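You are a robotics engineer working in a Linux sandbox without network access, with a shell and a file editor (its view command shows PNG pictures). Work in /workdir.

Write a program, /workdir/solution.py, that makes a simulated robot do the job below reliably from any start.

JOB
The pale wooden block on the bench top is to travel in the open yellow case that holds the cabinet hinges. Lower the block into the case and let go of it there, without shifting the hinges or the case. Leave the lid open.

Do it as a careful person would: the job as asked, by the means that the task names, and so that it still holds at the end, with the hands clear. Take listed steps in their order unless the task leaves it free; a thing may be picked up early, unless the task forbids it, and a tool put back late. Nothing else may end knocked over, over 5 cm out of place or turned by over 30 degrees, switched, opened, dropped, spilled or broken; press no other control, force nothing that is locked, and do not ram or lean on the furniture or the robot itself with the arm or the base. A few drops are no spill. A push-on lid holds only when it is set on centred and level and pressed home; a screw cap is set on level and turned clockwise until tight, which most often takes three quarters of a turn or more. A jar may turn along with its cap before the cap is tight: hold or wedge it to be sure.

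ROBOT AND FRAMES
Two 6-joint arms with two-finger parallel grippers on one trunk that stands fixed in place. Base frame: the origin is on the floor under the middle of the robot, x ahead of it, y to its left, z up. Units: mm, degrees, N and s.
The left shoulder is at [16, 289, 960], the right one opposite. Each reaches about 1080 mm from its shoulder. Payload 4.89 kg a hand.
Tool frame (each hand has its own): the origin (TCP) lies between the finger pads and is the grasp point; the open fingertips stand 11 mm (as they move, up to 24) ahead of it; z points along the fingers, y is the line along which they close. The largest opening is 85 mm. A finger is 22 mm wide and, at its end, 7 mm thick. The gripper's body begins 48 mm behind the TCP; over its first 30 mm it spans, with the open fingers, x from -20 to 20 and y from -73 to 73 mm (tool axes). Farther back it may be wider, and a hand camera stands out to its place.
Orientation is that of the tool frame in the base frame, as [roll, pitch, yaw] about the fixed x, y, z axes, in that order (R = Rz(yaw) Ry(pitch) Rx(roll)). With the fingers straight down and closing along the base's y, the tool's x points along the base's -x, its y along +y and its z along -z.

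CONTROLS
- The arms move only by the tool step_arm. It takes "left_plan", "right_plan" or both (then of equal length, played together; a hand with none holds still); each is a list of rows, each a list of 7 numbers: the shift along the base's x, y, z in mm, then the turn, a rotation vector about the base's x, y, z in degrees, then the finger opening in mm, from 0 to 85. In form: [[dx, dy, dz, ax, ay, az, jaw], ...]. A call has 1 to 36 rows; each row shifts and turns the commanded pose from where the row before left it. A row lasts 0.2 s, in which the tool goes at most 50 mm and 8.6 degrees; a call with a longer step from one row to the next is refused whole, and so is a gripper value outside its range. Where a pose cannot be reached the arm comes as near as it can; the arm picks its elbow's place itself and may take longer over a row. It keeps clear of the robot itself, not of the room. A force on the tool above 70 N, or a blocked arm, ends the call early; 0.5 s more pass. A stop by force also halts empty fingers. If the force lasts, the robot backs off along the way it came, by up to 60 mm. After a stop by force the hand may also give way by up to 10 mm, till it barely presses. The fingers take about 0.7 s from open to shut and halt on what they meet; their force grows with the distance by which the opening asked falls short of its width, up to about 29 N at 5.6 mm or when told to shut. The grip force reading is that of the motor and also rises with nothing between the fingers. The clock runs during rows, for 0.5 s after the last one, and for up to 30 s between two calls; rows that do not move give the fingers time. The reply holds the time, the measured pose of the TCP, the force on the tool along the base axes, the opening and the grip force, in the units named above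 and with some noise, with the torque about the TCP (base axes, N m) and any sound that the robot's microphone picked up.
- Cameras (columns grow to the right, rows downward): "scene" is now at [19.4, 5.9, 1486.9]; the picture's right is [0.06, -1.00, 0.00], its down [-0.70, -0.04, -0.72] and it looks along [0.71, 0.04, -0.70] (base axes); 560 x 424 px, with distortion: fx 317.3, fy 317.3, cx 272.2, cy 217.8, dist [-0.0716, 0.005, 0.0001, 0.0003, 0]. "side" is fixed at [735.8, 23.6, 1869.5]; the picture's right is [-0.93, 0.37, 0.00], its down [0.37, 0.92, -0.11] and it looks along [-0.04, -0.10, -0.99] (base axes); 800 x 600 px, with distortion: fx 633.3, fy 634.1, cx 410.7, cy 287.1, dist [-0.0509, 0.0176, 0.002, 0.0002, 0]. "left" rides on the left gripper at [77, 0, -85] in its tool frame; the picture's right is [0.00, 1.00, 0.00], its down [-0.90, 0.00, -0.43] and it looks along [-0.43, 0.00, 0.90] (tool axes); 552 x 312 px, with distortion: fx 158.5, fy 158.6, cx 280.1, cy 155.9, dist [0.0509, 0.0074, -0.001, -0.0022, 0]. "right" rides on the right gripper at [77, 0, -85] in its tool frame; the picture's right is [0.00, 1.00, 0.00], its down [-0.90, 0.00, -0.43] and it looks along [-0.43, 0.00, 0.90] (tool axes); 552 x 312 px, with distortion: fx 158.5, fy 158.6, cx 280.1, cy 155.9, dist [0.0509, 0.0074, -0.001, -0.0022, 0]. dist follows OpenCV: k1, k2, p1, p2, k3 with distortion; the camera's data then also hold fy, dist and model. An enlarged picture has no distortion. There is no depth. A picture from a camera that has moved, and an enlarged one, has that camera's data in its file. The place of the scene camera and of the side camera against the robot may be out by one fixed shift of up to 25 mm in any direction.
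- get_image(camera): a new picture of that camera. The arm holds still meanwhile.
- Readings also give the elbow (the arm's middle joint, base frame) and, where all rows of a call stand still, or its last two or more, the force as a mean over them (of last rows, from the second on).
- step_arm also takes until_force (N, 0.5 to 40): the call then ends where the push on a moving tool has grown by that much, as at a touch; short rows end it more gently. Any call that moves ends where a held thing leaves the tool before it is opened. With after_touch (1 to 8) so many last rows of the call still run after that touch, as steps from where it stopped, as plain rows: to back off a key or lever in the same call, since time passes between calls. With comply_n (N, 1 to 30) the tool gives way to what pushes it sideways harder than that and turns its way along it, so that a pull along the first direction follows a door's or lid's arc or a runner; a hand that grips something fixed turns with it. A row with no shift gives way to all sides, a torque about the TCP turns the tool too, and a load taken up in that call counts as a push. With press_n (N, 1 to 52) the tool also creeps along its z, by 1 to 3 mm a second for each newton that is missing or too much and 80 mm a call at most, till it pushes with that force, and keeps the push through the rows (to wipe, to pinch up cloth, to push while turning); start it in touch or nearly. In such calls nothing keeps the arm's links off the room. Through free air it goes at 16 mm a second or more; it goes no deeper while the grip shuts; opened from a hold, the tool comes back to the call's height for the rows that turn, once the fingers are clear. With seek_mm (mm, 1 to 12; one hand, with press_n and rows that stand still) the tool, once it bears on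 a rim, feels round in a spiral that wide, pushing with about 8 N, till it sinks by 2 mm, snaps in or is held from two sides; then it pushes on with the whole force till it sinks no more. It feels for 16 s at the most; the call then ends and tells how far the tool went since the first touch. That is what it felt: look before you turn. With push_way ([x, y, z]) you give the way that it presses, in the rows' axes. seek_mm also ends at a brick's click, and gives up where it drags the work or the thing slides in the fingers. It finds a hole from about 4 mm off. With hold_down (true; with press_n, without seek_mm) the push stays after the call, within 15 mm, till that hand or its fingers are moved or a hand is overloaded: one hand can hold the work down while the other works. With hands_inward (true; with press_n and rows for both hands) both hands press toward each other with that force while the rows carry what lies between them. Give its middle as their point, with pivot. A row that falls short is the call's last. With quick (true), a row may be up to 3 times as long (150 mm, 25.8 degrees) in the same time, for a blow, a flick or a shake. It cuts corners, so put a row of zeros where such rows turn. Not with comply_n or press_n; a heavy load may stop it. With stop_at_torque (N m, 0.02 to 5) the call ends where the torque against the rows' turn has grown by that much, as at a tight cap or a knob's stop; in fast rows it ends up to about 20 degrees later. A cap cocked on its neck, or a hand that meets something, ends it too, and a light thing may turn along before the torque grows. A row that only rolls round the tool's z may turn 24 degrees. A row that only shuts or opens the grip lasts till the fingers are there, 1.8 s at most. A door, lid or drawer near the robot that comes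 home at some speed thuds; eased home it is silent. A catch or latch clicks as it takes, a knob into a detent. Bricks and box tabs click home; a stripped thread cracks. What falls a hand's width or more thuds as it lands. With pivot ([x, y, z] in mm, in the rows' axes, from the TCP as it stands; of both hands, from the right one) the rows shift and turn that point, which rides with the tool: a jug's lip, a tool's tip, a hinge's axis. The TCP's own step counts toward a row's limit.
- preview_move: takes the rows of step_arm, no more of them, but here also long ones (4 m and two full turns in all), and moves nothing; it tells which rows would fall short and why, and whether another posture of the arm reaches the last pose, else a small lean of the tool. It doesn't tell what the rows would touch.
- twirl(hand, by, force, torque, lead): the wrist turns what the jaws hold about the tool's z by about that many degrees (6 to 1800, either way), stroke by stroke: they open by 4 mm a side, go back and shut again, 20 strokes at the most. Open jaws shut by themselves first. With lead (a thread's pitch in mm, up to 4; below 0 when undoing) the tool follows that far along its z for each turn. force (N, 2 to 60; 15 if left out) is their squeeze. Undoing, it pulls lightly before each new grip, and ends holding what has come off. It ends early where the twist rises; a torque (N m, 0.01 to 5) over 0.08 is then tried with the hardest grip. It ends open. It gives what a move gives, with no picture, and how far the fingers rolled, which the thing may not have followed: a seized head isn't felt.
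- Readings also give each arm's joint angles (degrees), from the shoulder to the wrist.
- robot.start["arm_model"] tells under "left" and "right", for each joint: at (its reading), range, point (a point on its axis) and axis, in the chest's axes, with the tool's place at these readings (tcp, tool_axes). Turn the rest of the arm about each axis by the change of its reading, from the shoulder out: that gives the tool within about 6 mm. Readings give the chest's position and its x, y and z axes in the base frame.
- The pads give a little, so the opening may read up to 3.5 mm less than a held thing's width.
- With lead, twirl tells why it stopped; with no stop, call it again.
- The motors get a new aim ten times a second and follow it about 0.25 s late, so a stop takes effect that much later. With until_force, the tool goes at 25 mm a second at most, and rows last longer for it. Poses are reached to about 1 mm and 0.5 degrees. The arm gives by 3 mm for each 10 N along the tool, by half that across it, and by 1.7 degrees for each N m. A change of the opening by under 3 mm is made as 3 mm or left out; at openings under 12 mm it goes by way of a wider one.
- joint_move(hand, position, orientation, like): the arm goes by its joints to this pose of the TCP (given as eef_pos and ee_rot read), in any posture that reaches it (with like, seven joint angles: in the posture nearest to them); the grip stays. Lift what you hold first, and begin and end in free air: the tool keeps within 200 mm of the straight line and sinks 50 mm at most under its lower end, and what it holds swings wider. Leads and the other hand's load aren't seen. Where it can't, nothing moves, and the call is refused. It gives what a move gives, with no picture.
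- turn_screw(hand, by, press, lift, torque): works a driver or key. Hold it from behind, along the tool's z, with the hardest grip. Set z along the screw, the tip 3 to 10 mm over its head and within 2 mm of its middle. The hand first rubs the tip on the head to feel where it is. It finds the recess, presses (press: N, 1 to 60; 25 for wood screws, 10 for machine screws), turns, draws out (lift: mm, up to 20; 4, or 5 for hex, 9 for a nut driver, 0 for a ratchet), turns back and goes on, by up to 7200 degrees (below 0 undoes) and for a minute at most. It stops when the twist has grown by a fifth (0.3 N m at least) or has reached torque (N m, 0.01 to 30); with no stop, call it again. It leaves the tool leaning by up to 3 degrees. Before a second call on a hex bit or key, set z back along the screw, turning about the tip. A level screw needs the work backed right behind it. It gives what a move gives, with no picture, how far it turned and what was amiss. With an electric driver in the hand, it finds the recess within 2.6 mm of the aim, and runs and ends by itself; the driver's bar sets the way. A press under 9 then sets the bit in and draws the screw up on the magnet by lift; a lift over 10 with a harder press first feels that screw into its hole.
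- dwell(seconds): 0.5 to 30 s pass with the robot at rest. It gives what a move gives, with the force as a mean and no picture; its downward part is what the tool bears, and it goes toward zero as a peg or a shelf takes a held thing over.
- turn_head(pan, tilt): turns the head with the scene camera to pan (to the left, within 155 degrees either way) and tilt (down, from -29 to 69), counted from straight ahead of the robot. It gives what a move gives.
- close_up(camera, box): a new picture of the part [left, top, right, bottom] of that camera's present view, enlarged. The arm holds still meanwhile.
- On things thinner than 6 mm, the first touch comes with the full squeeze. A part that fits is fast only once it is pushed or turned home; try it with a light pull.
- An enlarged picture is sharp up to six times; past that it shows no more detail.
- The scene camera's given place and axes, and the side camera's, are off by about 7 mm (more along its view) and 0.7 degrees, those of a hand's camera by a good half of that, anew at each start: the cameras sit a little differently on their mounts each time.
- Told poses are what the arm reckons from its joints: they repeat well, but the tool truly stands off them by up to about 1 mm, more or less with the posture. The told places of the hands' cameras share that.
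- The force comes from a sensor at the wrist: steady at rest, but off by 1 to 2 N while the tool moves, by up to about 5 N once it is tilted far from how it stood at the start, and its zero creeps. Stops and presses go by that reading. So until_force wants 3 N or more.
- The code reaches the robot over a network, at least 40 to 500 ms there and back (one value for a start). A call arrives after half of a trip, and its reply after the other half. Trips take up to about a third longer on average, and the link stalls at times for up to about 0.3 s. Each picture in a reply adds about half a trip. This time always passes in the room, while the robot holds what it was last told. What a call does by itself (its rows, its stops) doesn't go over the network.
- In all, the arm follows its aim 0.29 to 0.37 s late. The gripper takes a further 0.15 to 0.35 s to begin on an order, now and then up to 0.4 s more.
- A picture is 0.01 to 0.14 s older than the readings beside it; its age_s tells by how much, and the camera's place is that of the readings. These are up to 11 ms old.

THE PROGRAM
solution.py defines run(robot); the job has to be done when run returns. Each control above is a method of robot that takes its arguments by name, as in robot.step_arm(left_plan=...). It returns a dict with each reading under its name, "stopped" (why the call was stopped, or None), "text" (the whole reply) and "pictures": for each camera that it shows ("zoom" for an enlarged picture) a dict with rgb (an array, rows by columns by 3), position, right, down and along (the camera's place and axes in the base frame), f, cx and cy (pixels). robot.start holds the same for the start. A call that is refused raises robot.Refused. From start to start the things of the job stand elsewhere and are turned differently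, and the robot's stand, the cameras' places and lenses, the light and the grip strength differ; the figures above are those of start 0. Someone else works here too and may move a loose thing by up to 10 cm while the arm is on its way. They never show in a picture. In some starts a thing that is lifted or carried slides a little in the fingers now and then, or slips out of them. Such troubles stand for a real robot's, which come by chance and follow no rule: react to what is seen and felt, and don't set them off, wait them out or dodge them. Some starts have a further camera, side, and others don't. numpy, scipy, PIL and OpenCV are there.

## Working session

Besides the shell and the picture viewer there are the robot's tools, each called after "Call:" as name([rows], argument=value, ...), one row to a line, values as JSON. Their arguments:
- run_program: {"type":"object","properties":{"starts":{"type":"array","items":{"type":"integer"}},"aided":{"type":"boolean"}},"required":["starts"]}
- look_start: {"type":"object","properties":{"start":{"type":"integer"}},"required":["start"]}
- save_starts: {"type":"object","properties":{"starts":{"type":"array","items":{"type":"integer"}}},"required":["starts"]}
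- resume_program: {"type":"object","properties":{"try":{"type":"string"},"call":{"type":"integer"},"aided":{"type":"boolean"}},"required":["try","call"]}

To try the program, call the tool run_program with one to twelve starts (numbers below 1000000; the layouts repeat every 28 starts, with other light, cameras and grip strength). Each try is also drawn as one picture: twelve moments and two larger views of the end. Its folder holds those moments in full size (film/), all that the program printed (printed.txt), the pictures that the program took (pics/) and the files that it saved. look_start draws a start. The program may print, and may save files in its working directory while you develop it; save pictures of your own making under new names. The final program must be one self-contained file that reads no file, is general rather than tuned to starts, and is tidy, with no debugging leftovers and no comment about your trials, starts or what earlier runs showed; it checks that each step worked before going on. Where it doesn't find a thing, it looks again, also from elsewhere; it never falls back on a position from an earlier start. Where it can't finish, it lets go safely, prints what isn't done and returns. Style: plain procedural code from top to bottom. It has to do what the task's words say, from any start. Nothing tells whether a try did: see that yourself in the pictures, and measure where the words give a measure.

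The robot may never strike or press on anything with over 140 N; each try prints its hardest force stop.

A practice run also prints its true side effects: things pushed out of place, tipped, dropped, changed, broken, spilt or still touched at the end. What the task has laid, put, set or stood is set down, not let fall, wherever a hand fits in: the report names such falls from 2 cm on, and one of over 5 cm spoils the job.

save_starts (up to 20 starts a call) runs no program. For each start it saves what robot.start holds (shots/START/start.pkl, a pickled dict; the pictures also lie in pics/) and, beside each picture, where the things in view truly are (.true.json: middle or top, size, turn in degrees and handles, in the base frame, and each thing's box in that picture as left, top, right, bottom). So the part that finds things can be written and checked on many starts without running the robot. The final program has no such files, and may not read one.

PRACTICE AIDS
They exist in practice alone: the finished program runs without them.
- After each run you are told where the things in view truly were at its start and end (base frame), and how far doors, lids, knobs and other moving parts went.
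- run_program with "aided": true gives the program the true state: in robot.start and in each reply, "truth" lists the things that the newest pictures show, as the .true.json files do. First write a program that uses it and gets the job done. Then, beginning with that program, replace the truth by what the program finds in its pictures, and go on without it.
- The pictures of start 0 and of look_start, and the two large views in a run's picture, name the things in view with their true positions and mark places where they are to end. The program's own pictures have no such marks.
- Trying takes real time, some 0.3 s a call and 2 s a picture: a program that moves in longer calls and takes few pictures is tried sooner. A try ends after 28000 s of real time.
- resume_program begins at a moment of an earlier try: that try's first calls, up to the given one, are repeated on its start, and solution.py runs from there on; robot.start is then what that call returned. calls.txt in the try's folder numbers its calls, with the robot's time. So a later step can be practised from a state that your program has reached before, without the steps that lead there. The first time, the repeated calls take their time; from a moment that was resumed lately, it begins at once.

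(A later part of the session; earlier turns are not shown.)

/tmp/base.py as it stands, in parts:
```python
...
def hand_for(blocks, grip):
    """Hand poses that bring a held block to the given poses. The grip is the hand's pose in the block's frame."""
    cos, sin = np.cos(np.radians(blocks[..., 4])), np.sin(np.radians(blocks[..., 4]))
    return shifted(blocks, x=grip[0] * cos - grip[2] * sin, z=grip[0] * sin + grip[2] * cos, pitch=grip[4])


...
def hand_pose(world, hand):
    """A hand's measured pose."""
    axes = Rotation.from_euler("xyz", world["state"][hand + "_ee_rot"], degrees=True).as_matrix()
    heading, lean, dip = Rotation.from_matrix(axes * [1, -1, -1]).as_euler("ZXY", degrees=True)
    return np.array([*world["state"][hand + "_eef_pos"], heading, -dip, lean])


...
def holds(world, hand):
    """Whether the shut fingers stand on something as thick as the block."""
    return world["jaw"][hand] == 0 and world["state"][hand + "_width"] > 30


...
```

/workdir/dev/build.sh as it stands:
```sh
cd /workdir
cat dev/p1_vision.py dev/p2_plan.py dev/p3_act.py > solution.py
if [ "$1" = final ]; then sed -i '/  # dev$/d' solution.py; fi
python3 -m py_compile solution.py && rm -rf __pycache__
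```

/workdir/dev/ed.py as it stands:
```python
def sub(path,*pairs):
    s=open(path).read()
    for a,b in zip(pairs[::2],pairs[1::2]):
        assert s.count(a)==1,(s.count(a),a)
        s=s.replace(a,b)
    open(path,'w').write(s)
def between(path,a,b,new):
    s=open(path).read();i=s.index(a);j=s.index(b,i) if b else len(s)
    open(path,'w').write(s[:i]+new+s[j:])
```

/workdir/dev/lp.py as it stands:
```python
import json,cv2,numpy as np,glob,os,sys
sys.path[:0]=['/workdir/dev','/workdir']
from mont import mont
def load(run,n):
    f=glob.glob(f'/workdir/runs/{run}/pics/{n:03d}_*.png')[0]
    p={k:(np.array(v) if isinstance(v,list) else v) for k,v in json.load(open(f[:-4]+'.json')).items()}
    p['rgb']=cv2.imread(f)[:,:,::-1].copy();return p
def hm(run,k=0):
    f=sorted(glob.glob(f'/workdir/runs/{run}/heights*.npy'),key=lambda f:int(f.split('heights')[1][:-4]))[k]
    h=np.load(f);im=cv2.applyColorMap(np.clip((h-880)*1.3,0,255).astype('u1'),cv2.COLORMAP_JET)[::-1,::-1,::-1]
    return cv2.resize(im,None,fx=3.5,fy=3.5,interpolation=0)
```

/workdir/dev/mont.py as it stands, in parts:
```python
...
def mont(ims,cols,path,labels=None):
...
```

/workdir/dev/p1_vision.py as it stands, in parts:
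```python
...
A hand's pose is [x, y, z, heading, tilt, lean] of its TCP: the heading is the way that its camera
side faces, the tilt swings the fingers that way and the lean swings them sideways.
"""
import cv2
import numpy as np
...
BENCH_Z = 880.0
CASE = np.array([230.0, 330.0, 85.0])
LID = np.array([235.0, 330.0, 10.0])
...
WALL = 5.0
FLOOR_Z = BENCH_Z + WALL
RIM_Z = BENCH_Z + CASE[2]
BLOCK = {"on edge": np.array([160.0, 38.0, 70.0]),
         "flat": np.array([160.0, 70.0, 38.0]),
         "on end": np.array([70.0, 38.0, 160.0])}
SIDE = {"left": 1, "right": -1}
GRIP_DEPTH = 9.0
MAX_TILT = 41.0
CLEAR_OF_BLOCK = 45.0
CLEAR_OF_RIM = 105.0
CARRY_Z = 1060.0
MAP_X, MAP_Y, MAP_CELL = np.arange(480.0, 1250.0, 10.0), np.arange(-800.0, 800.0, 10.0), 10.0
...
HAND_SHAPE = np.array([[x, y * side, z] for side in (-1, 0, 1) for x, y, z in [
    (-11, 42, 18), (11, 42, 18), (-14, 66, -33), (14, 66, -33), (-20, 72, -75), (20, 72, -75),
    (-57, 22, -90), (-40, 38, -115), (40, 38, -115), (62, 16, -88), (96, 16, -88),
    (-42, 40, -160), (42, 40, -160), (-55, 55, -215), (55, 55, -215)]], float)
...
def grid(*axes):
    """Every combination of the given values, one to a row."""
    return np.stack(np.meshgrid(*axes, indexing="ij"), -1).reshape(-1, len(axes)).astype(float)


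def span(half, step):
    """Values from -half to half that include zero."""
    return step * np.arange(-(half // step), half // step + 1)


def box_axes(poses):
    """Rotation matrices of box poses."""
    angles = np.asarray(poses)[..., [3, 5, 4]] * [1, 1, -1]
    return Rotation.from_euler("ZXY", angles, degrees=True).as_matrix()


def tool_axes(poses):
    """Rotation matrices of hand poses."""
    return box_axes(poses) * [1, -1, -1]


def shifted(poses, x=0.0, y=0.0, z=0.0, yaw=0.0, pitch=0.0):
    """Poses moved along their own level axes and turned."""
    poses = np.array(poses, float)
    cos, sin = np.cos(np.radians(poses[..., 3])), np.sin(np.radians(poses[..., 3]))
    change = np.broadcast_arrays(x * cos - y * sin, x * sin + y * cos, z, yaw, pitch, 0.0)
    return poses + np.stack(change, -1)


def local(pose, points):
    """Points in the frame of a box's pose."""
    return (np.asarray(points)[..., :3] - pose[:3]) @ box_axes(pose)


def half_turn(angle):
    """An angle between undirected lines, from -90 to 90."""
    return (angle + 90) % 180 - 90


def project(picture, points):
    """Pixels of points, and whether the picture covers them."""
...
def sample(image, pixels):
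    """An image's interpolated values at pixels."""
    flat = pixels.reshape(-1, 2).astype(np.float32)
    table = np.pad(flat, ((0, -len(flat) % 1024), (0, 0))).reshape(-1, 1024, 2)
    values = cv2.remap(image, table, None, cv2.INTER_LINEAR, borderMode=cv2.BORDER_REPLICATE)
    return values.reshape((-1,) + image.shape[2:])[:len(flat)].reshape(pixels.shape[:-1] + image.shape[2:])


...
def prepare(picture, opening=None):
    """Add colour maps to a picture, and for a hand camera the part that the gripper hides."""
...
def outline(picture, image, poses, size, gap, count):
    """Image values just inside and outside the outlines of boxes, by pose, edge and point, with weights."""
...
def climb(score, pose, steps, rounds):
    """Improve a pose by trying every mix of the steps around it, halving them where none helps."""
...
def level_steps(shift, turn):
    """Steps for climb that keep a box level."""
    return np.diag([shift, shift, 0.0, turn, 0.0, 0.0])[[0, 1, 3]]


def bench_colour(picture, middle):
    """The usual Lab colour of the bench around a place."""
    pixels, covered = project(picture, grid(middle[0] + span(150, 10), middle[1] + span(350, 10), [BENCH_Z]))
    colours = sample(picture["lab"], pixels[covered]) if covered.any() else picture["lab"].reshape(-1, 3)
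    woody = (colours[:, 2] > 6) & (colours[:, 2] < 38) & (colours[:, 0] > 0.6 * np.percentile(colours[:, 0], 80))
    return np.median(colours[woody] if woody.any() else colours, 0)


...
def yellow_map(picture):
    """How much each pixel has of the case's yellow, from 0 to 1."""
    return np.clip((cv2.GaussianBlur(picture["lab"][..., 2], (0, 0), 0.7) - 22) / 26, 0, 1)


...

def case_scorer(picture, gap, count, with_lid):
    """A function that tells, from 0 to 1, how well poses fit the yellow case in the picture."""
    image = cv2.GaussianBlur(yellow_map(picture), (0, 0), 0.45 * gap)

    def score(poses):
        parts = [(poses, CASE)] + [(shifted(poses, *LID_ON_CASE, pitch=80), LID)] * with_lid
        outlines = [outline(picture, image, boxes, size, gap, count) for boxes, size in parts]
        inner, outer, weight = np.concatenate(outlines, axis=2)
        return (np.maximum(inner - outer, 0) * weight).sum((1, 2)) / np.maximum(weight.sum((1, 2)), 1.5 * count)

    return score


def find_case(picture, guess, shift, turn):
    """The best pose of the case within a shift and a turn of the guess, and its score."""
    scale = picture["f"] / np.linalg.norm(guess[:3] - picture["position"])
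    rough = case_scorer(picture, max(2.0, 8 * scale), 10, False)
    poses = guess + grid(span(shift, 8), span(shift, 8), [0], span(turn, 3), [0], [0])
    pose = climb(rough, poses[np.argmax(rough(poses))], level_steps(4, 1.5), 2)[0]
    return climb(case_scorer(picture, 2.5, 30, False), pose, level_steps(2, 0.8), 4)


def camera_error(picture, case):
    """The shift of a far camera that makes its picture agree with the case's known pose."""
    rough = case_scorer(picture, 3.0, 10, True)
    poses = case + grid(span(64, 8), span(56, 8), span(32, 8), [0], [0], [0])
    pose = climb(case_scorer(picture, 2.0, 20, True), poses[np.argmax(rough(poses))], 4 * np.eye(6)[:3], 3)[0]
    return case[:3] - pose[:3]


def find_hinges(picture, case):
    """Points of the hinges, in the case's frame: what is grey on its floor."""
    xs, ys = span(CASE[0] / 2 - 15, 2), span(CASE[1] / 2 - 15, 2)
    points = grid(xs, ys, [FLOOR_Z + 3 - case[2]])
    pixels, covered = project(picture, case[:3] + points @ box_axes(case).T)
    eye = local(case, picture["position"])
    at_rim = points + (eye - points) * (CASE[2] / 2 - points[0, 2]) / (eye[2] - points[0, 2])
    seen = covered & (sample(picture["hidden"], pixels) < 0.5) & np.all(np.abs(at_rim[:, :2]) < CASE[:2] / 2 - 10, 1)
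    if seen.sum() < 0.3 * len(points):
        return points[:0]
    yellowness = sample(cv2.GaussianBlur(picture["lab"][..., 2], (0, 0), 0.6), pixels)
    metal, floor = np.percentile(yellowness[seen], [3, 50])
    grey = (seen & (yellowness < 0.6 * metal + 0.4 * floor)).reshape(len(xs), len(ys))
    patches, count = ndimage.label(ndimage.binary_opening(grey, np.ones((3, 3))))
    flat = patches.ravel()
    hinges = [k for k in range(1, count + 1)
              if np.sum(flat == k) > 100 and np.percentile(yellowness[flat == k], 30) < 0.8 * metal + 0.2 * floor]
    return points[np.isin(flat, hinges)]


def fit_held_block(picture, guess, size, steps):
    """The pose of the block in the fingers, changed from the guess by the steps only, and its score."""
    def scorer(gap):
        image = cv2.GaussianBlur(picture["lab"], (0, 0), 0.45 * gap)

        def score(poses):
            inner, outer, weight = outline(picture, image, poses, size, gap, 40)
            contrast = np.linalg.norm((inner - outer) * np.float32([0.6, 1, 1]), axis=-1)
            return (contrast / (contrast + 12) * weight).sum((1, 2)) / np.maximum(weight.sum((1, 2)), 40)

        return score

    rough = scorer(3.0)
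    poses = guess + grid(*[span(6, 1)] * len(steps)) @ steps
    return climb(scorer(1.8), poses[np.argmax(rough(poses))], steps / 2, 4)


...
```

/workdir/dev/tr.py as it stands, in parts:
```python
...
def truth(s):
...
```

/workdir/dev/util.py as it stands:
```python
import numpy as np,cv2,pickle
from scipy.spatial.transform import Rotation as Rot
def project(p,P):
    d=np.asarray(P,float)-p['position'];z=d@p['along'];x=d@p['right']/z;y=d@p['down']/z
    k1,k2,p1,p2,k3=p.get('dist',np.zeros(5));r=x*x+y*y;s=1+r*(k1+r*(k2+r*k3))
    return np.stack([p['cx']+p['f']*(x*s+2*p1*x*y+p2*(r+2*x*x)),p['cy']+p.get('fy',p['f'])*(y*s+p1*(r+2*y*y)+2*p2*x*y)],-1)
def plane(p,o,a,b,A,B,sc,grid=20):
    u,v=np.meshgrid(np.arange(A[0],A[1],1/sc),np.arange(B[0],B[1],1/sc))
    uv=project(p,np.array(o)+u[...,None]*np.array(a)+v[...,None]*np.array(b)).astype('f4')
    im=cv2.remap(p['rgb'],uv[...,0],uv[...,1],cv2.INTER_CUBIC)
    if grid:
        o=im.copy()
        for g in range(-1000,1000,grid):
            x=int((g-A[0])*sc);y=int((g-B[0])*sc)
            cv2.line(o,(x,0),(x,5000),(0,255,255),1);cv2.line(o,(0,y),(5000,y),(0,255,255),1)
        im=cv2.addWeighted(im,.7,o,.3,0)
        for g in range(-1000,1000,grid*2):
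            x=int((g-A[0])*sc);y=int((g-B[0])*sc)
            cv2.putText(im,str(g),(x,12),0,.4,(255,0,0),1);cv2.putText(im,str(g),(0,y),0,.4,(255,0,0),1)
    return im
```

View /workdir/dev/a.png

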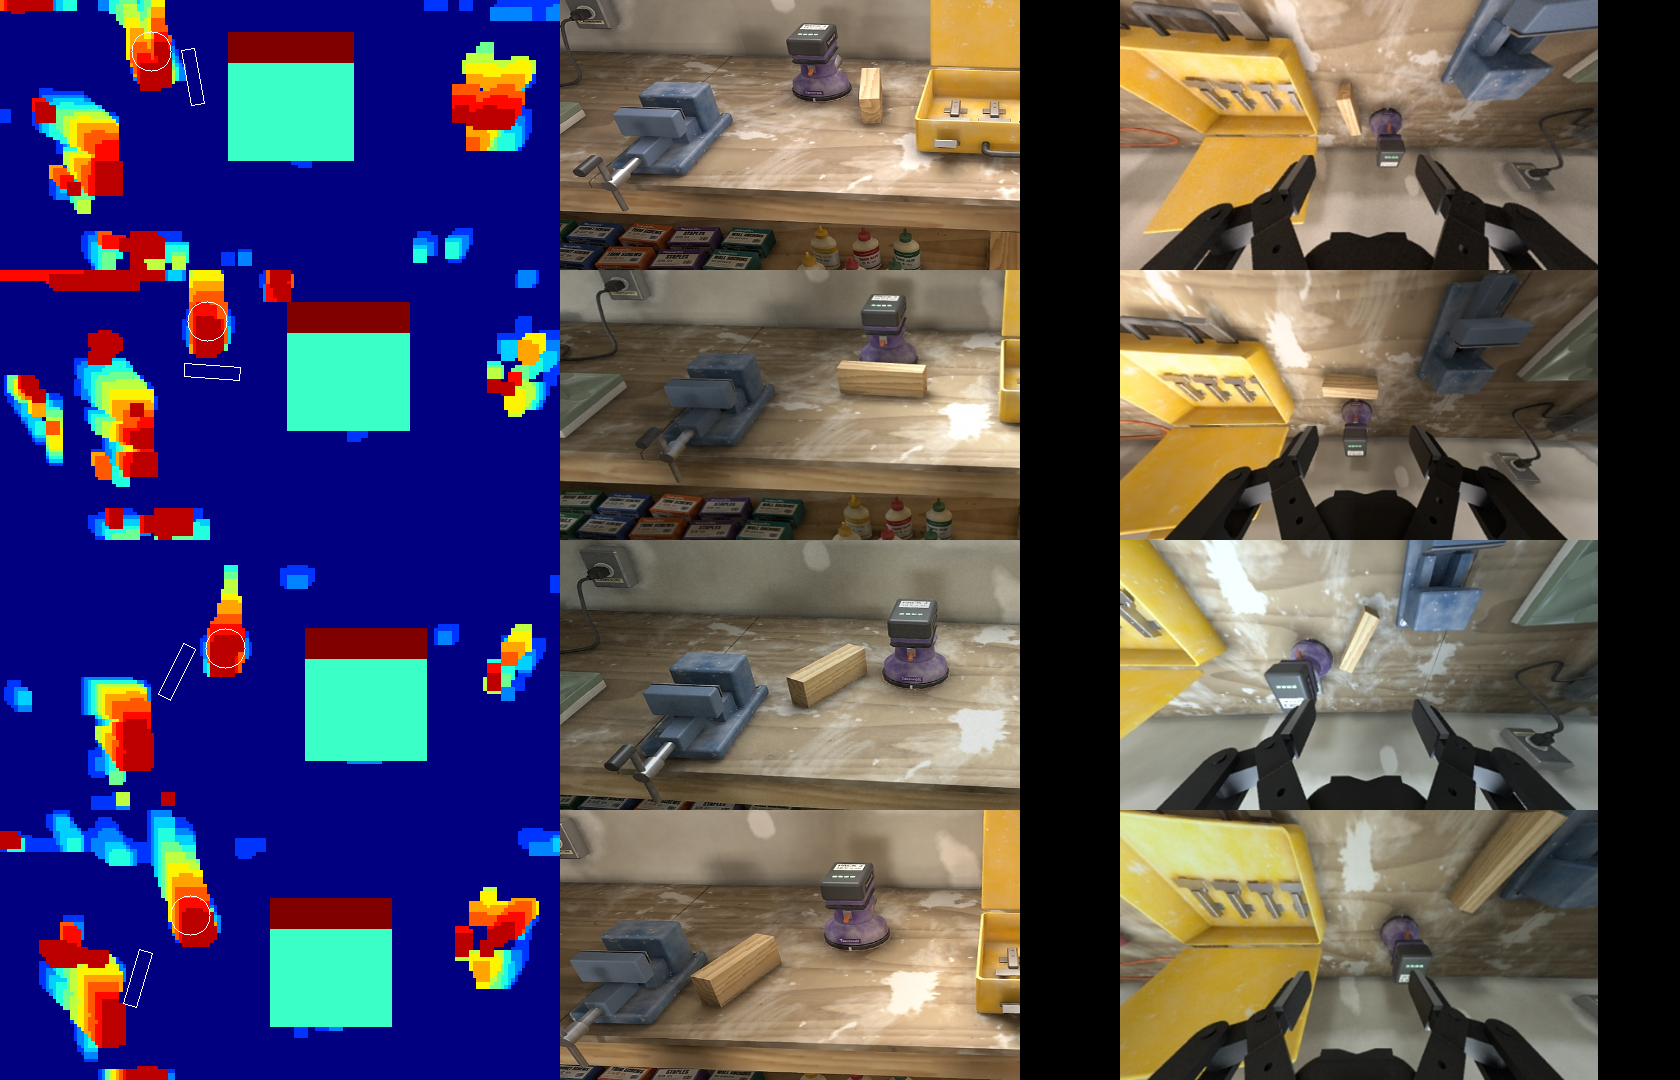

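```bash
cd /workdir; python3 - <<'EOF'
import sys;sys.path[:0]=['dev','.']
from tr import truth
for s in (0,2,9,17,26):
    t=truth(s)
    print(s,{k:{a:b for a,b in v.items() if a in('centre','top','size','yaw','pivot')} for k,v in t.items() if k!='hinges'})
print(truth(0)['hinges'][0])
EOF
```

```text
0 {'block': {'centre': [765.0, 166.0, 915.0], 'size': [160.0, 38.0, 70.0], 'yaw': 68.0}, 'case': {'top': [910.0, -175.0, 885.0], 'size': [316.0, 216.0], 'yaw': -90.0}, 'vise handle': {'centre': [595.0, 450.0, 942.0], 'pivot': [778.0, 450.0, 925.0]}}
2 {'block': {'centre': [868.0, 290.0, 915.0], 'size': [160.0, 38.0, 70.0], 'yaw': 154.0}, 'case': {'top': [796.0, -250.0, 885.0], 'size': [316.0, 216.0], 'yaw': -90.0}, 'hinge case right latch': {'centre': [640.0, -363.0, 930.0], 'pivot': [684.0, -363.0, 920.0]}, 'hinge case left latch': {'centre': [640.0, -137.0, 930.0], 'pivot': [684.0, -137.0, 920.0]}, 'vise handle': {'centre': [545.0, 450.0, 942.0], 'pivot': [728.0, 450.0, 925.0]}, 'hinge case': {'centre': [773.0, -250.0, 922.0], 'size': [340.0, 287.0, 85.0], 'yaw': -90.0}}
9 {'block': {'centre': [763.0, 401.0, 915.0], 'size': [160.0, 38.0, 70.0], 'yaw': 163.0}, 'case': {'top': [805.0, -150.0, 885.0], 'size': [316.0, 216.0], 'yaw': -90.0}, 'hinge case right latch': {'centre': [649.0, -263.0, 930.0], 'pivot': [693.0, -263.0, 920.0]}, 'hinge case left latch': {'centre': [649.0, -37.0, 930.0], 'pivot': [693.0, -37.0, 920.0]}, 'vise handle': {'centre': [545.0, 550.0, 942.0], 'pivot': [728.0, 550.0, 925.0]}, 'hinge case': {'centre': [782.0, -150.0, 922.0], 'size': [340.0, 287.0, 85.0], 'yaw': -90.0}, 'vise jaw': {'centre': [678.0, 550.0, 953.0]}}
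17 {'block': {'centre': [1025.0, 243.0, 915.0], 'size': [160.0, 38.0, 70.0], 'yaw': 10.0}, 'case': {'top': [960.0, -37.0, 885.0], 'size': [316.0, 216.0], 'yaw': -90.0}, 'hinge case left latch': {'centre': [804.0, 76.0, 930.0], 'pivot': [848.0, 76.0, 920.0]}, 'vise handle': {'centre': [645.0, 550.0, 942.0], 'pivot': [828.0, 550.0, 925.0]}}
26 {'block': {'centre': [953.0, 188.0, 915.0], 'size': [160.0, 38.0, 70.0], 'yaw': -94.0}, 'case': {'top': [960.0, -199.0, 885.0], 'size': [316.0, 216.0], 'yaw': -90.0}, 'hinge case right latch': {'centre': [804.0, -312.0, 930.0], 'pivot': [848.0, -312.0, 920.0]}, 'hinge case left latch': {'centre': [804.0, -86.0, 930.0], 'pivot': [848.0, -86.0, 920.0]}, 'vise handle': {'centre': [645.0, 450.0, 942.0], 'pivot': [828.0, 450.0, 925.0]}}Traceback (most recent call last):
  File "<stdin>", line 6, in <module>
IndexError: list index out of range
```

```bash
cd /workdir; python3 - <<'EOF'
import sys;sys.path[:0]=['dev']
from ed import *
between('dev/p1_vision.py','def find_hinges','def fit_held_block','''def find_hinges(picture, case):
    """Points of the hinges, in the case's frame: grey things on its floor that, unlike glare, have dark edges."""
    xs, ys = span(CASE[0] / 2 - 15, 2), span(CASE[1] / 2 - 15, 2)
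    points = grid(xs, ys, [FLOOR_Z + 6 - case[2]])
    pixels, covered = project(picture, case[:3] + points @ box_axes(case).T)
    eye = local(case, picture["position"])
    at_rim = points + (eye - points) * (CASE[2] / 2 - points[0, 2]) / (eye[2] - points[0, 2])
    seen = covered & (sample(picture["hidden"], pixels) < 0.5) & np.all(np.abs(at_rim[:, :2]) < CASE[:2] / 2 - 10, 1)
    colours = sample(cv2.GaussianBlur(picture["lab"], (0, 0), 0.6), pixels) * seen[:, None]
    light, _, yellow = colours.T.reshape(3, len(xs), len(ys))
    seen = seen.reshape(light.shape)
    grey = seen & (yellow < 0.7 * ndimage.grey_closing(yellow, size=21) - 2)
    dark = seen & (light < ndimage.grey_closing(light, size=15) - 10)
    patches, count = ndimage.label(ndimage.binary_opening(grey, np.ones((3, 3))))
    hinges = [k for k in range(1, count + 1) if np.sum(patches == k) > 60 and dark[patches == k].mean() > 0.1]
    return points[np.isin(patches.ravel(), hinges)]


''')
EOF
sh dev/build.sh; cat > dev/t5.py <<'EOF'
import sys;sys.path[:0]=['dev','.']
from solution import *
from lp import *
from tr import truth
from util import plane
ims=[];lab=[]
for r,n in [a.split(':') for a in sys.argv[1:]]:
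    s=int(r.split('start')[1])%28;t=truth(s);case=np.r_[t['case']['top'][:2],922.5,0,0,0]
    p=prepare(load(r,int(n)),85);case,sc=find_case(p,case,16,3);h=find_hinges(p,case)
    im=plane(p,[*case[:2],FLOOR_Z+6],box_axes(case)[:,1],box_axes(case)[:,0],(-170,170),(-120,120),1.2,0)
    im2=im.copy()
    for x,y,_ in h: cv2.circle(im2,(int((y+170)*1.2),int((x+120)*1.2)),1,(255,0,0),-1)
    ims+=[im,im2];lab+=[r,f'{len(h)} {h[:,0].min(initial=999)}']
mont(ims,4,'dev/a.png',lab)
EOF
python3 dev/t5.py 006_start2:10 006_start9:10 006_start17:10 006_start26:10
```

```text
(no output)
```

View /workdir/dev/a.png

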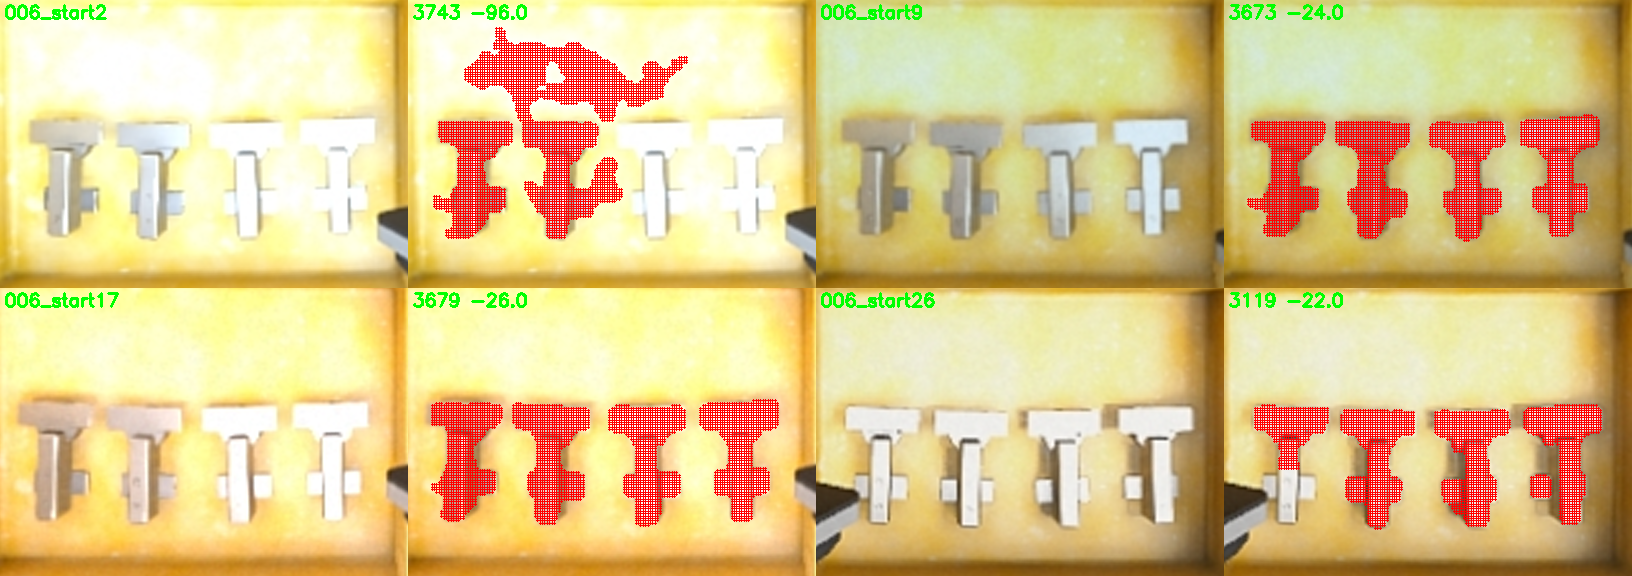

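```bash
cd /workdir; python3 - <<'EOF'
import sys;sys.path[:0]=['dev']
from ed import *
between('dev/p1_vision.py','def find_hinges','def fit_held_block','''def find_hinges(picture, case):
    """Points on the hinges' edges, in the case's frame: long sharp lines on its floor, which glare doesn't have."""
    xs, ys = span(CASE[0] / 2 - 15, 2), span(CASE[1] / 2 - 15, 2)
    points = grid(xs, ys, [FLOOR_Z + 6 - case[2]])
    pixels, covered = project(picture, case[:3] + points @ box_axes(case).T)
    eye = local(case, picture["position"])
    at_rim = points + (eye - points) * (CASE[2] / 2 - points[0, 2]) / (eye[2] - points[0, 2])
    seen = covered & (sample(picture["hidden"], pixels) == 0) & np.all(np.abs(at_rim[:, :2]) < CASE[:2] / 2 - 15, 1)
    light = sample(picture["lab"][..., 0], pixels).reshape(len(xs), len(ys))
    sharpness = ndimage.gaussian_gradient_magnitude(light, 0.8).ravel()
    if not seen.any():
        return points[:0]
    edges = seen & (sharpness > max(0.3 * np.percentile(sharpness[seen], 99), 3 * np.median(sharpness[seen])))
    lines = ndimage.label(edges.reshape(light.shape), np.ones((3, 3)))[0].ravel()
    return points[edges & (np.bincount(lines)[lines] > 60)]


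''')
EOF
sh dev/build.sh; python3 dev/t5.py 006_start2:10 006_start9:10 006_start17:10 006_start26:10
```

```text
(no output)
```

View /workdir/dev/a.png

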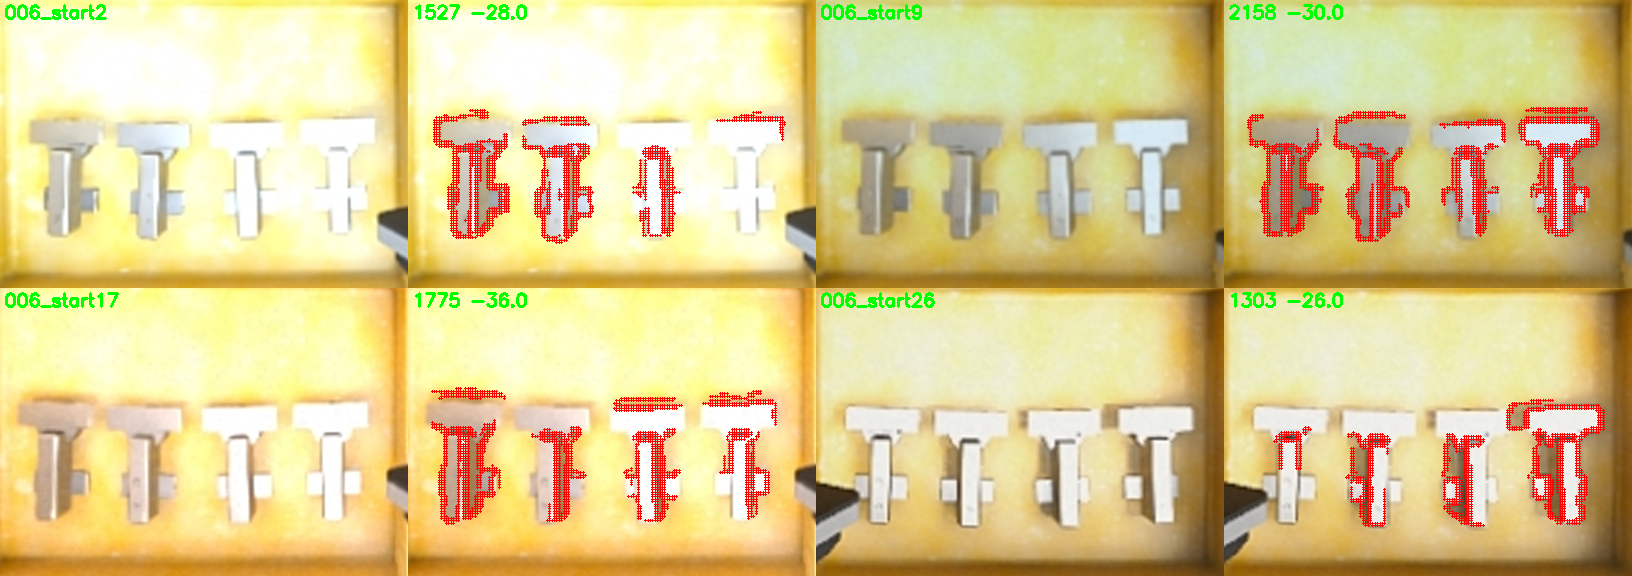

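```bash
cd /workdir; python3 - <<'EOF'
import sys;sys.path[:0]=['dev']
from ed import *
between('dev/p1_vision.py','def find_hinges',None,'''def find_hinges(picture, case):
    """Points of the hinges, in the case's frame: what is grey on its floor and, unlike glare, has sharp edges."""
    xs, ys = span(CASE[0] / 2 - 15, 2), span(CASE[1] / 2 - 15, 2)
    points = grid(xs, ys, [FLOOR_Z + 6 - case[2]])
    pixels, covered = project(picture, case[:3] + points @ box_axes(case).T)
    eye = local(case, picture["position"])
    at_rim = points + (eye - points) * (CASE[2] / 2 - points[0, 2]) / (eye[2] - points[0, 2])
    seen = covered & (sample(picture["hidden"], pixels) == 0) & np.all(np.abs(at_rim[:, :2]) < CASE[:2] / 2 - 15, 1)
    if not seen.any():
        return points[:0]
    seen = seen.reshape(len(xs), len(ys))
    light, _, yellow = sample(picture["lab"], pixels).T.reshape(3, *seen.shape)
    yellow = ndimage.gaussian_filter(yellow, 0.8)
    grey = seen & (yellow < 0.7 * ndimage.grey_closing(yellow * seen, size=21) - 2)
    sharpness = ndimage.gaussian_gradient_magnitude(light, 0.8)
    edges = sharpness > max(0.2 * np.percentile(sharpness[seen], 99), 2.5 * np.median(sharpness[seen]))
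    patches = ndimage.label(ndimage.binary_opening(grey) & ndimage.binary_dilation(edges, iterations=2))[0].ravel()
    return points[(patches > 0) & (np.bincount(patches)[patches] > 80)]


def contrast_scorer(picture, size, gap):
    """A function that tells, from 0 to 1, how well poses fit a box that differs from whatever lies behind it."""
    image = cv2.GaussianBlur(picture["lab"], (0, 0), 0.45 * gap)

    def score(poses):
        inner, outer, weight = outline(picture, image, poses, size, gap, 40)
        contrast = np.linalg.norm((inner - outer) * np.float32([0.6, 1, 1]), axis=-1)
        return (contrast / (contrast + 12) * weight).sum((1, 2)) / np.maximum(weight.sum((1, 2)), 40)

    return score


def fit_grip(picture, pose, size, grip, steps):
    """The grip of the hand at this pose, within six of each step from the given one, and its score."""
    rough, fine = contrast_scorer(picture, size, 3.0), contrast_scorer(picture, size, 1.8)
    grips = grip + grid(*[span(6, 1)] * len(steps)) @ steps
    best = grips[np.argmax(rough(block_in(pose, grips)))]
    return climb(lambda trials: fine(block_in(pose, trials)), best, steps / 2, 4)


def without_box(picture, pose, size):
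    """The picture with the part that a box covers marked as hidden."""
    corners = pose[:3] + grid(*[[-length / 2 - 5, length / 2 + 5] for length in size]) @ box_axes(pose).T
    hull = cv2.convexHull(project(picture, corners)[0].astype(np.int32))
    return dict(picture, hidden=cv2.fillConvexPoly(picture["hidden"].copy(), hull, 1.0))


def obstacle_heights(views, case):
    """How high things reach over each cell of the bench: the space that no picture shows to be clear."""
    levels = np.arange(BENCH_Z + 10, BENCH_Z + 190, 15)
    points = grid(MAP_X, MAP_Y, levels)
    filled, clear = np.zeros(len(points), bool), np.zeros(len(points), bool)
    for picture, slack in views:
        bench = bench_colour(picture, case)
        lab = cv2.GaussianBlur(picture["lab"], (0, 0), 1.0)
        tint = lab[..., 2] / (lab[..., 0] + 16) - bench[2] / (bench[0] + 16)
        foreign = ((tint < -0.07) & (lab[..., 0] < 0.75 * bench[0])) | (lab[..., 2] < bench[2] - 23)
        foreign = ndimage.binary_closing(ndimage.binary_opening(foreign), iterations=3)
        foreign = ndimage.binary_dilation(ndimage.binary_fill_holes(foreign), iterations=slack)
        pixels, covered = project(picture, points)
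        seen = covered & (sample(picture["hidden"], pixels) < 0.5)
        hit = sample(foreign.astype(np.float32), pixels) > 0.5
        filled |= seen & hit
        clear |= seen & ~hit
    filled, clear = (cells.reshape(len(MAP_X), len(MAP_Y), len(levels)) for cells in (filled, clear))
    standing = filled & ~clear & ~clear[..., :1]
    heights = ndimage.grey_opening(np.where(standing, levels, BENCH_Z).max(2), size=2)
    cells = local(case, grid(MAP_X, MAP_Y, [0])).reshape(len(MAP_X), len(MAP_Y), 3)
    beside, behind = np.abs(cells[..., 1]) < CASE[1] / 2 + 3, cells[..., 0] - CASE[0] / 2
    heights[beside & (behind > -CASE[0] - 55) & (behind < 0)] = RIM_Z
    heights[beside & (behind >= 0) & (behind < 70)] = RIM_Z + LID[0] + 15
    return ndimage.grey_dilation(heights, size=3)


''')
sub('dev/p1_vision.py','''def half_turn(angle):''','''def hand_for(blocks, grips):
    """Hand poses that bring a held block to the given upright poses."""
    x, y, z, _, tilt, _ = np.moveaxis(grips, -1, 0)
    return shifted(blocks, x, y, z, pitch=tilt)


def block_in(pose, grips):
    """The poses of a block that a hand at this pose holds with these grips."""
    blocks = shifted(pose, pitch=-grips[..., 4])
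    blocks[..., :3] -= np.einsum("...ij,...j->...i", box_axes(blocks), grips[..., :3])
    return blocks


def half_turn(angle):''','''side faces, the tilt swings the fingers that way and the lean swings them sideways.
''','''side faces, the tilt swings the fingers that way and the lean swings them sideways.
A grip is a hand's pose in the frame of the block that it holds.
''','''def find_case(picture, guess, shift, turn):
    """The best pose of the case within a shift and a turn of the guess, and its score."""
    scale = picture["f"] / np.linalg.norm(guess[:3] - picture["position"])
    rough = case_scorer(picture, max(2.0, 8 * scale), 10, False)
    poses = guess + grid(span(shift, 8), span(shift, 8), [0], span(turn, 3), [0], [0])
    pose = climb(rough, poses[np.argmax(rough(poses))], level_steps(4, 1.5), 2)[0]
    return climb(case_scorer(picture, 2.5, 30, False), pose, level_steps(2, 0.8), 4)
''','''def find_case(pictures, guess, shift, turn):
    """The pose of the case, within a shift and a turn of the guess, that fits the pictures best, and its score."""
    scale = pictures[0]["f"] / np.linalg.norm(guess[:3] - pictures[0]["position"])
    rough = case_scorer(pictures, max(2.0, 8 * scale), 10, False)
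    poses = guess + grid(span(shift, 8), span(shift, 8), [0], span(turn, 3), [0], [0])
    pose = climb(rough, poses[np.argmax(rough(poses))], level_steps(4, 1.5), 2)[0]
    return climb(case_scorer(pictures, 2.5, 30, False), pose, level_steps(2, 0.8), 4)
''','''def case_scorer(picture, gap, count, with_lid):
    """A function that tells, from 0 to 1, how well poses fit the yellow case in the picture."""
    image = cv2.GaussianBlur(yellow_map(picture), (0, 0), 0.45 * gap)
''','''def case_scorer(pictures, gap, count, with_lid):
    """A function that tells, from 0 to 1, how well poses fit the yellow case in the pictures."""
    views = [(picture, cv2.GaussianBlur(yellow_map(picture), (0, 0), 0.45 * gap)) for picture in pictures]
''','''        outlines = [outline(picture, image, boxes, size, gap, count) for boxes, size in parts]''','''        outlines = [outline(*view, boxes, size, gap, count) for view in views for boxes, size in parts]''',
'case_scorer(picture, 3.0, 10, True)','case_scorer([picture], 3.0, 10, True)','case_scorer(picture, 2.0, 20, True)','case_scorer([picture], 2.0, 20, True)',
'''GRIP_DEPTH = 9.0
MAX_TILT = 41.0
''','''# The block is held across its width, 9 mm in from a face. Unless it is on edge, it is held at a
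# slant, from which a quarter turn takes it from flat to on end, and from on end to on edge.
GRIPS = {"on edge": np.array([[0, 0, 26, 0, tilt, 0] for tilt in range(0, 50, 5)], float),
         "flat": np.array([[0, 0, 10, 0, 45, 0]], float),
         "on end": np.array([[-26, 0, 0, 0, 50, 0]], float)}
MAX_TILT = 43.0
''','CLEAR_OF_RIM = 105.0','CLEAR_OF_RIM = 115.0')
sub('dev/t5.py','find_case(p,','find_case([p],')
EOF
cat > dev/p2_plan.py <<'EOF'
# ---------------------------------------------------------------- planning

def arm_geometry(start, hand):
    """The lengths that decide an arm's reach, from its joint model."""
    model, chest = start["arm_model"][hand], np.array(start["chest position"])
    points, axes = np.array(model["point"]), np.array(model["axis"])
    links = points[[3, 4]] - points[[1, 3]]
    return {"base": chest + points[0] @ np.array(start["chest axes"]),
            "length": np.linalg.norm(np.cross(links, axes[1]), axis=1).sum(),
            "offset": (points[5] - points[0]) @ axes[1],
            "wrist": abs((points[6] - points[5]) @ axes[5]),
            "tool": abs((np.array(model["tcp"]) - points[5]) @ axes[6])}


def posture(arm, poses):
    """For hand poses: the arm's bearing, its spare length, and the last joint's angle from its dead end."""
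    axes = tool_axes(poses)
    wrist = poses[..., :3] - arm["tool"] * axes[..., 2] - arm["base"]
    radius = np.maximum(np.hypot(wrist[..., 0], wrist[..., 1]), abs(arm["offset"]))
    bearing = np.arctan2(wrist[..., 1], wrist[..., 0]) - np.arcsin(arm["offset"] / radius)
    across = np.stack([-np.sin(bearing), np.cos(bearing), 0 * bearing], -1)
    outward = np.cross(axes[..., 2], across)
    outward /= np.linalg.norm(outward, axis=-1, keepdims=True)
    spare = arm["length"] - np.linalg.norm(np.cross(wrist - arm["wrist"] * outward, across), axis=-1)
    roll = np.degrees(np.arctan2(np.sum(outward * axes[..., 1], -1), np.sum(outward * axes[..., 0], -1))) % 360
    return np.degrees(bearing), spare, roll


def reachable(arm, poses, spare_length=SPARE_LENGTH):
    """Whether the arm reaches the poses with the elbow still bent and the last joint within its range."""
    _, spare, roll = posture(arm, poses)
    return (spare > spare_length) & (np.abs(roll - 180) < 173)


def unwound(arm, pose):
    """The same hand pose with its heading counted as the last joint turns."""
    bearing, _, roll = posture(arm, pose)
    return shifted(pose, yaw=360 * np.round((bearing + roll - pose[3]) / 360))


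def drawn_in(arm, poses, by=0.0):
    """The poses, drawn toward the shoulder by so much, and on until the arm is long enough."""
    poses = np.array(poses, float)
    way = arm["base"][:2] - poses[..., :2]
    way /= np.linalg.norm(way, axis=-1, keepdims=True)
    poses[..., :2] += by * way
    for _ in range(4):
        poses[..., :2] += np.maximum(SPARE_LENGTH - posture(arm, poses)[1], 0)[..., None] * way
    return poses


def raised(arm, pose, by):
    """The pose lifted, and leaned as little as keeps it within reach."""
    poses = shifted(pose, z=by) + np.outer(sorted(span(12, 2), key=abs), [0, 0, 0, 0, 0, 1])
    spare = posture(arm, poses)[1]
    return poses[np.argmax(np.minimum(spare, 2 * SPARE_LENGTH))]


def overlap(heights, poses, points, axes=tool_axes):
    """For each pose, how deep the points that ride on it lie in obstacles."""
    placed = points @ np.swapaxes(axes(poses), -1, -2) + poses[..., None, :3]
    i = np.clip(np.round((placed[..., 0] - MAP_X[0]) / MAP_CELL).astype(int), 0, len(MAP_X) - 1)
    j = np.clip(np.round((placed[..., 1] - MAP_Y[0]) / MAP_CELL).astype(int), 0, len(MAP_Y) - 1)
    return np.maximum(heights[i, j] + 8 - placed[..., 2], 0).max(-1)


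def box_shape(size):
    """Points all over a box, in its own frame."""
    return grid(*[np.linspace(-length / 2, length / 2, 2 + int(length // 45)) for length in size])


def route(arm, heights, start, goal, shape):
    """Poses from start to goal that stay within reach and clear of obstacles."""
    start, goal = unwound(arm, start), unwound(arm, goal)
    corners = [[start, goal]]
    for height, back_first, back_last in grid([CARRY_Z - 50, CARRY_Z, CARRY_Z + 70, CARRY_Z + 130], [0, 70, 140], [0, 70]):
        first, last = (shifted(pose, z=max(height - pose[2], 0)) for pose in (start, goal))
        corners.append([start, drawn_in(arm, first, back_first), drawn_in(arm, last, back_last), goal])
    routes = [drawn_in(arm, np.concatenate([np.linspace(a, b, 24) for a, b in zip(way, way[1:])])) for way in corners]

    def cost(poses):
        length = np.linalg.norm(np.diff(poses[:, :3], axis=0), axis=1).sum()
        return length + 8 * overlap(heights, poses, shape).sum() + 2000 * np.sum(~reachable(arm, poses, 2.0))

    return np.r_[[start], min(routes, key=cost)]


def seat_in_case(world, hand, grip, spare_length=2.0):
    """The hand pose that stands the block between the front wall and the hinges, or None if there is none."""
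    arm, hinges = world["arms"][hand], world["hinges"]
    size, tilt = BLOCK["on edge"], abs(grip[4])
    nearest = -CASE[0] / 2 + WALL + np.interp(tilt, [0, 20, 30, 40], [35, 42, 50, 52])
    for along in (30, 45, 58):
        middle = SIDE[hand] * along
        beside = np.sort(hinges[np.abs(hinges[:, 1] - middle) < size[0] / 2 + 15, 0])
        room = (beside[15] if len(beside) > 15 else np.inf) - size[1] / 2 - nearest
        block = shifted(world["case"], nearest + np.clip(room / 2, 5, 12), middle,
                        FLOOR_Z + size[2] / 2 - world["case"][2], yaw=-90 * SIDE[hand])
        pose = hand_for(block, grip)
        poses = np.array([pose, raised(arm, pose, CLEAR_OF_RIM)])
        if tilt < MAX_TILT and room > 0 and reachable(arm, poses, spare_length).all():
            return pose
    return None


def onward_grips(world, hand, stance):
    """The grips with which this hand can take the block a step on: into the case, if it is on edge."""
    return [grip for grip in GRIPS[stance] if stance != "on edge" or seat_in_case(world, hand, grip, 10.0) is not None]


def can_stand(world, hand, poses):
    """Whether the hand reaches poses at the bench and can rise straight from them."""
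    arm = world["arms"][hand]
    return reachable(arm, poses) & reachable(arm, shifted(poses, z=CLEAR_OF_BLOCK))


def choose_grasp(world, block, stance):
    """The best hand, pose and grip for taking the block; None if it is out of reach."""
    best, lowest = None, np.inf
    turn, skew, lean, choice = grid([0, 180], [0, -7, 7], span(18, 6), range(len(GRIPS[stance]))).T
    grips = GRIPS[stance][choice.astype(int)]
    poses = hand_for(shifted(block, yaw=turn + skew), grips)
    poses[:, 5] = lean
    shared = 0.3 * np.abs(grips[:, 4] - 15) + 3 * np.abs(skew) + 8 * np.abs(lean)
    shared += 4 * overlap(world["heights"], poses, HAND_SHAPE)
    for hand in SIDE:
        cost = shared + 60 * ~np.isin(grips[:, 4], [grip[4] for grip in onward_grips(world, hand, stance)])
        for pose in world["failed"]:
            alike = (np.cos(np.radians(poses[:, 3] - pose[3])) > 0) & np.all(np.abs(poses - pose)[:, 4:] < [12, 3], 1)
            cost += 90 * (alike & (np.linalg.norm(poses[:, :3] - pose[:3], axis=1) < 25))
        cost[~can_stand(world, hand, poses)] = np.inf
        index = np.argmin(cost)
        if cost[index] < lowest:
            best, lowest = (hand, poses[index], grips[index]), cost[index]
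    return best


def choose_rest(world, load, shunned):
    """A pose for the held block on free bench, from where one of the hands can take it on; None if there is none."""
    hand, size, case, heights = load["hand"], load["size"], world["case"], world["heights"]
    stance = next(name for name in BLOCK if BLOCK[name][2] == size[2])
    blocks = grid(case[0] + np.arange(-80, 50, 20), case[1] + span(560, 20), [BENCH_Z + size[2] / 2],
                  np.arange(0, 360, 15), [0], [0])
    poses = hand_for(blocks, load["grip"])
    free = can_stand(world, hand, poses) & (overlap(heights, blocks, box_shape(size + [30, 30, -20]), box_axes) == 0)
    for place in shunned:
        free &= np.linalg.norm(blocks[:, :2] - place[:2], axis=1) > 70
    blocks, poses = blocks[free], poses[free]
    if not len(blocks):
        return None
    onward = np.full(len(blocks), 500.0)
    for other in SIDE:
        for grip in onward_grips(world, other, stance):
            for turn in (0, 180) if size[1] == BLOCK[stance][1] else (90, 270):
                grasps = hand_for(shifted(blocks, yaw=turn), grip)
                _, spare, roll = posture(world["arms"][other], shifted(grasps, z=CLEAR_OF_BLOCK))
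                cost = 0.3 * grip[4] + 4 * overlap(heights, grasps, HAND_SHAPE * [1.2, 1.2, 1])
                cost += 2 * np.maximum(20 - spare, 0) + 2 * np.maximum(np.abs(roll - 180) - 160, 0)
                onward = np.where(can_stand(world, other, grasps), np.minimum(onward, cost), onward)
    distance = np.linalg.norm(poses[:, :2] - hand_pose(world, hand)[:2], axis=1)
    return blocks[np.argmin(onward + 4 * overlap(heights, poses, HAND_SHAPE * [1.2, 1.2, 1]) + 0.05 * distance)]


EOF
sed -i 's/^CARRY_Z = 1060.0/CARRY_Z = 1060.0\nSPARE_LENGTH = 4.0/' dev/p1_vision.py
sh dev/build.sh; python3 dev/t5.py 006_start2:10 006_start9:10 006_start17:10 006_start26:10
```

```text
(no output)
```

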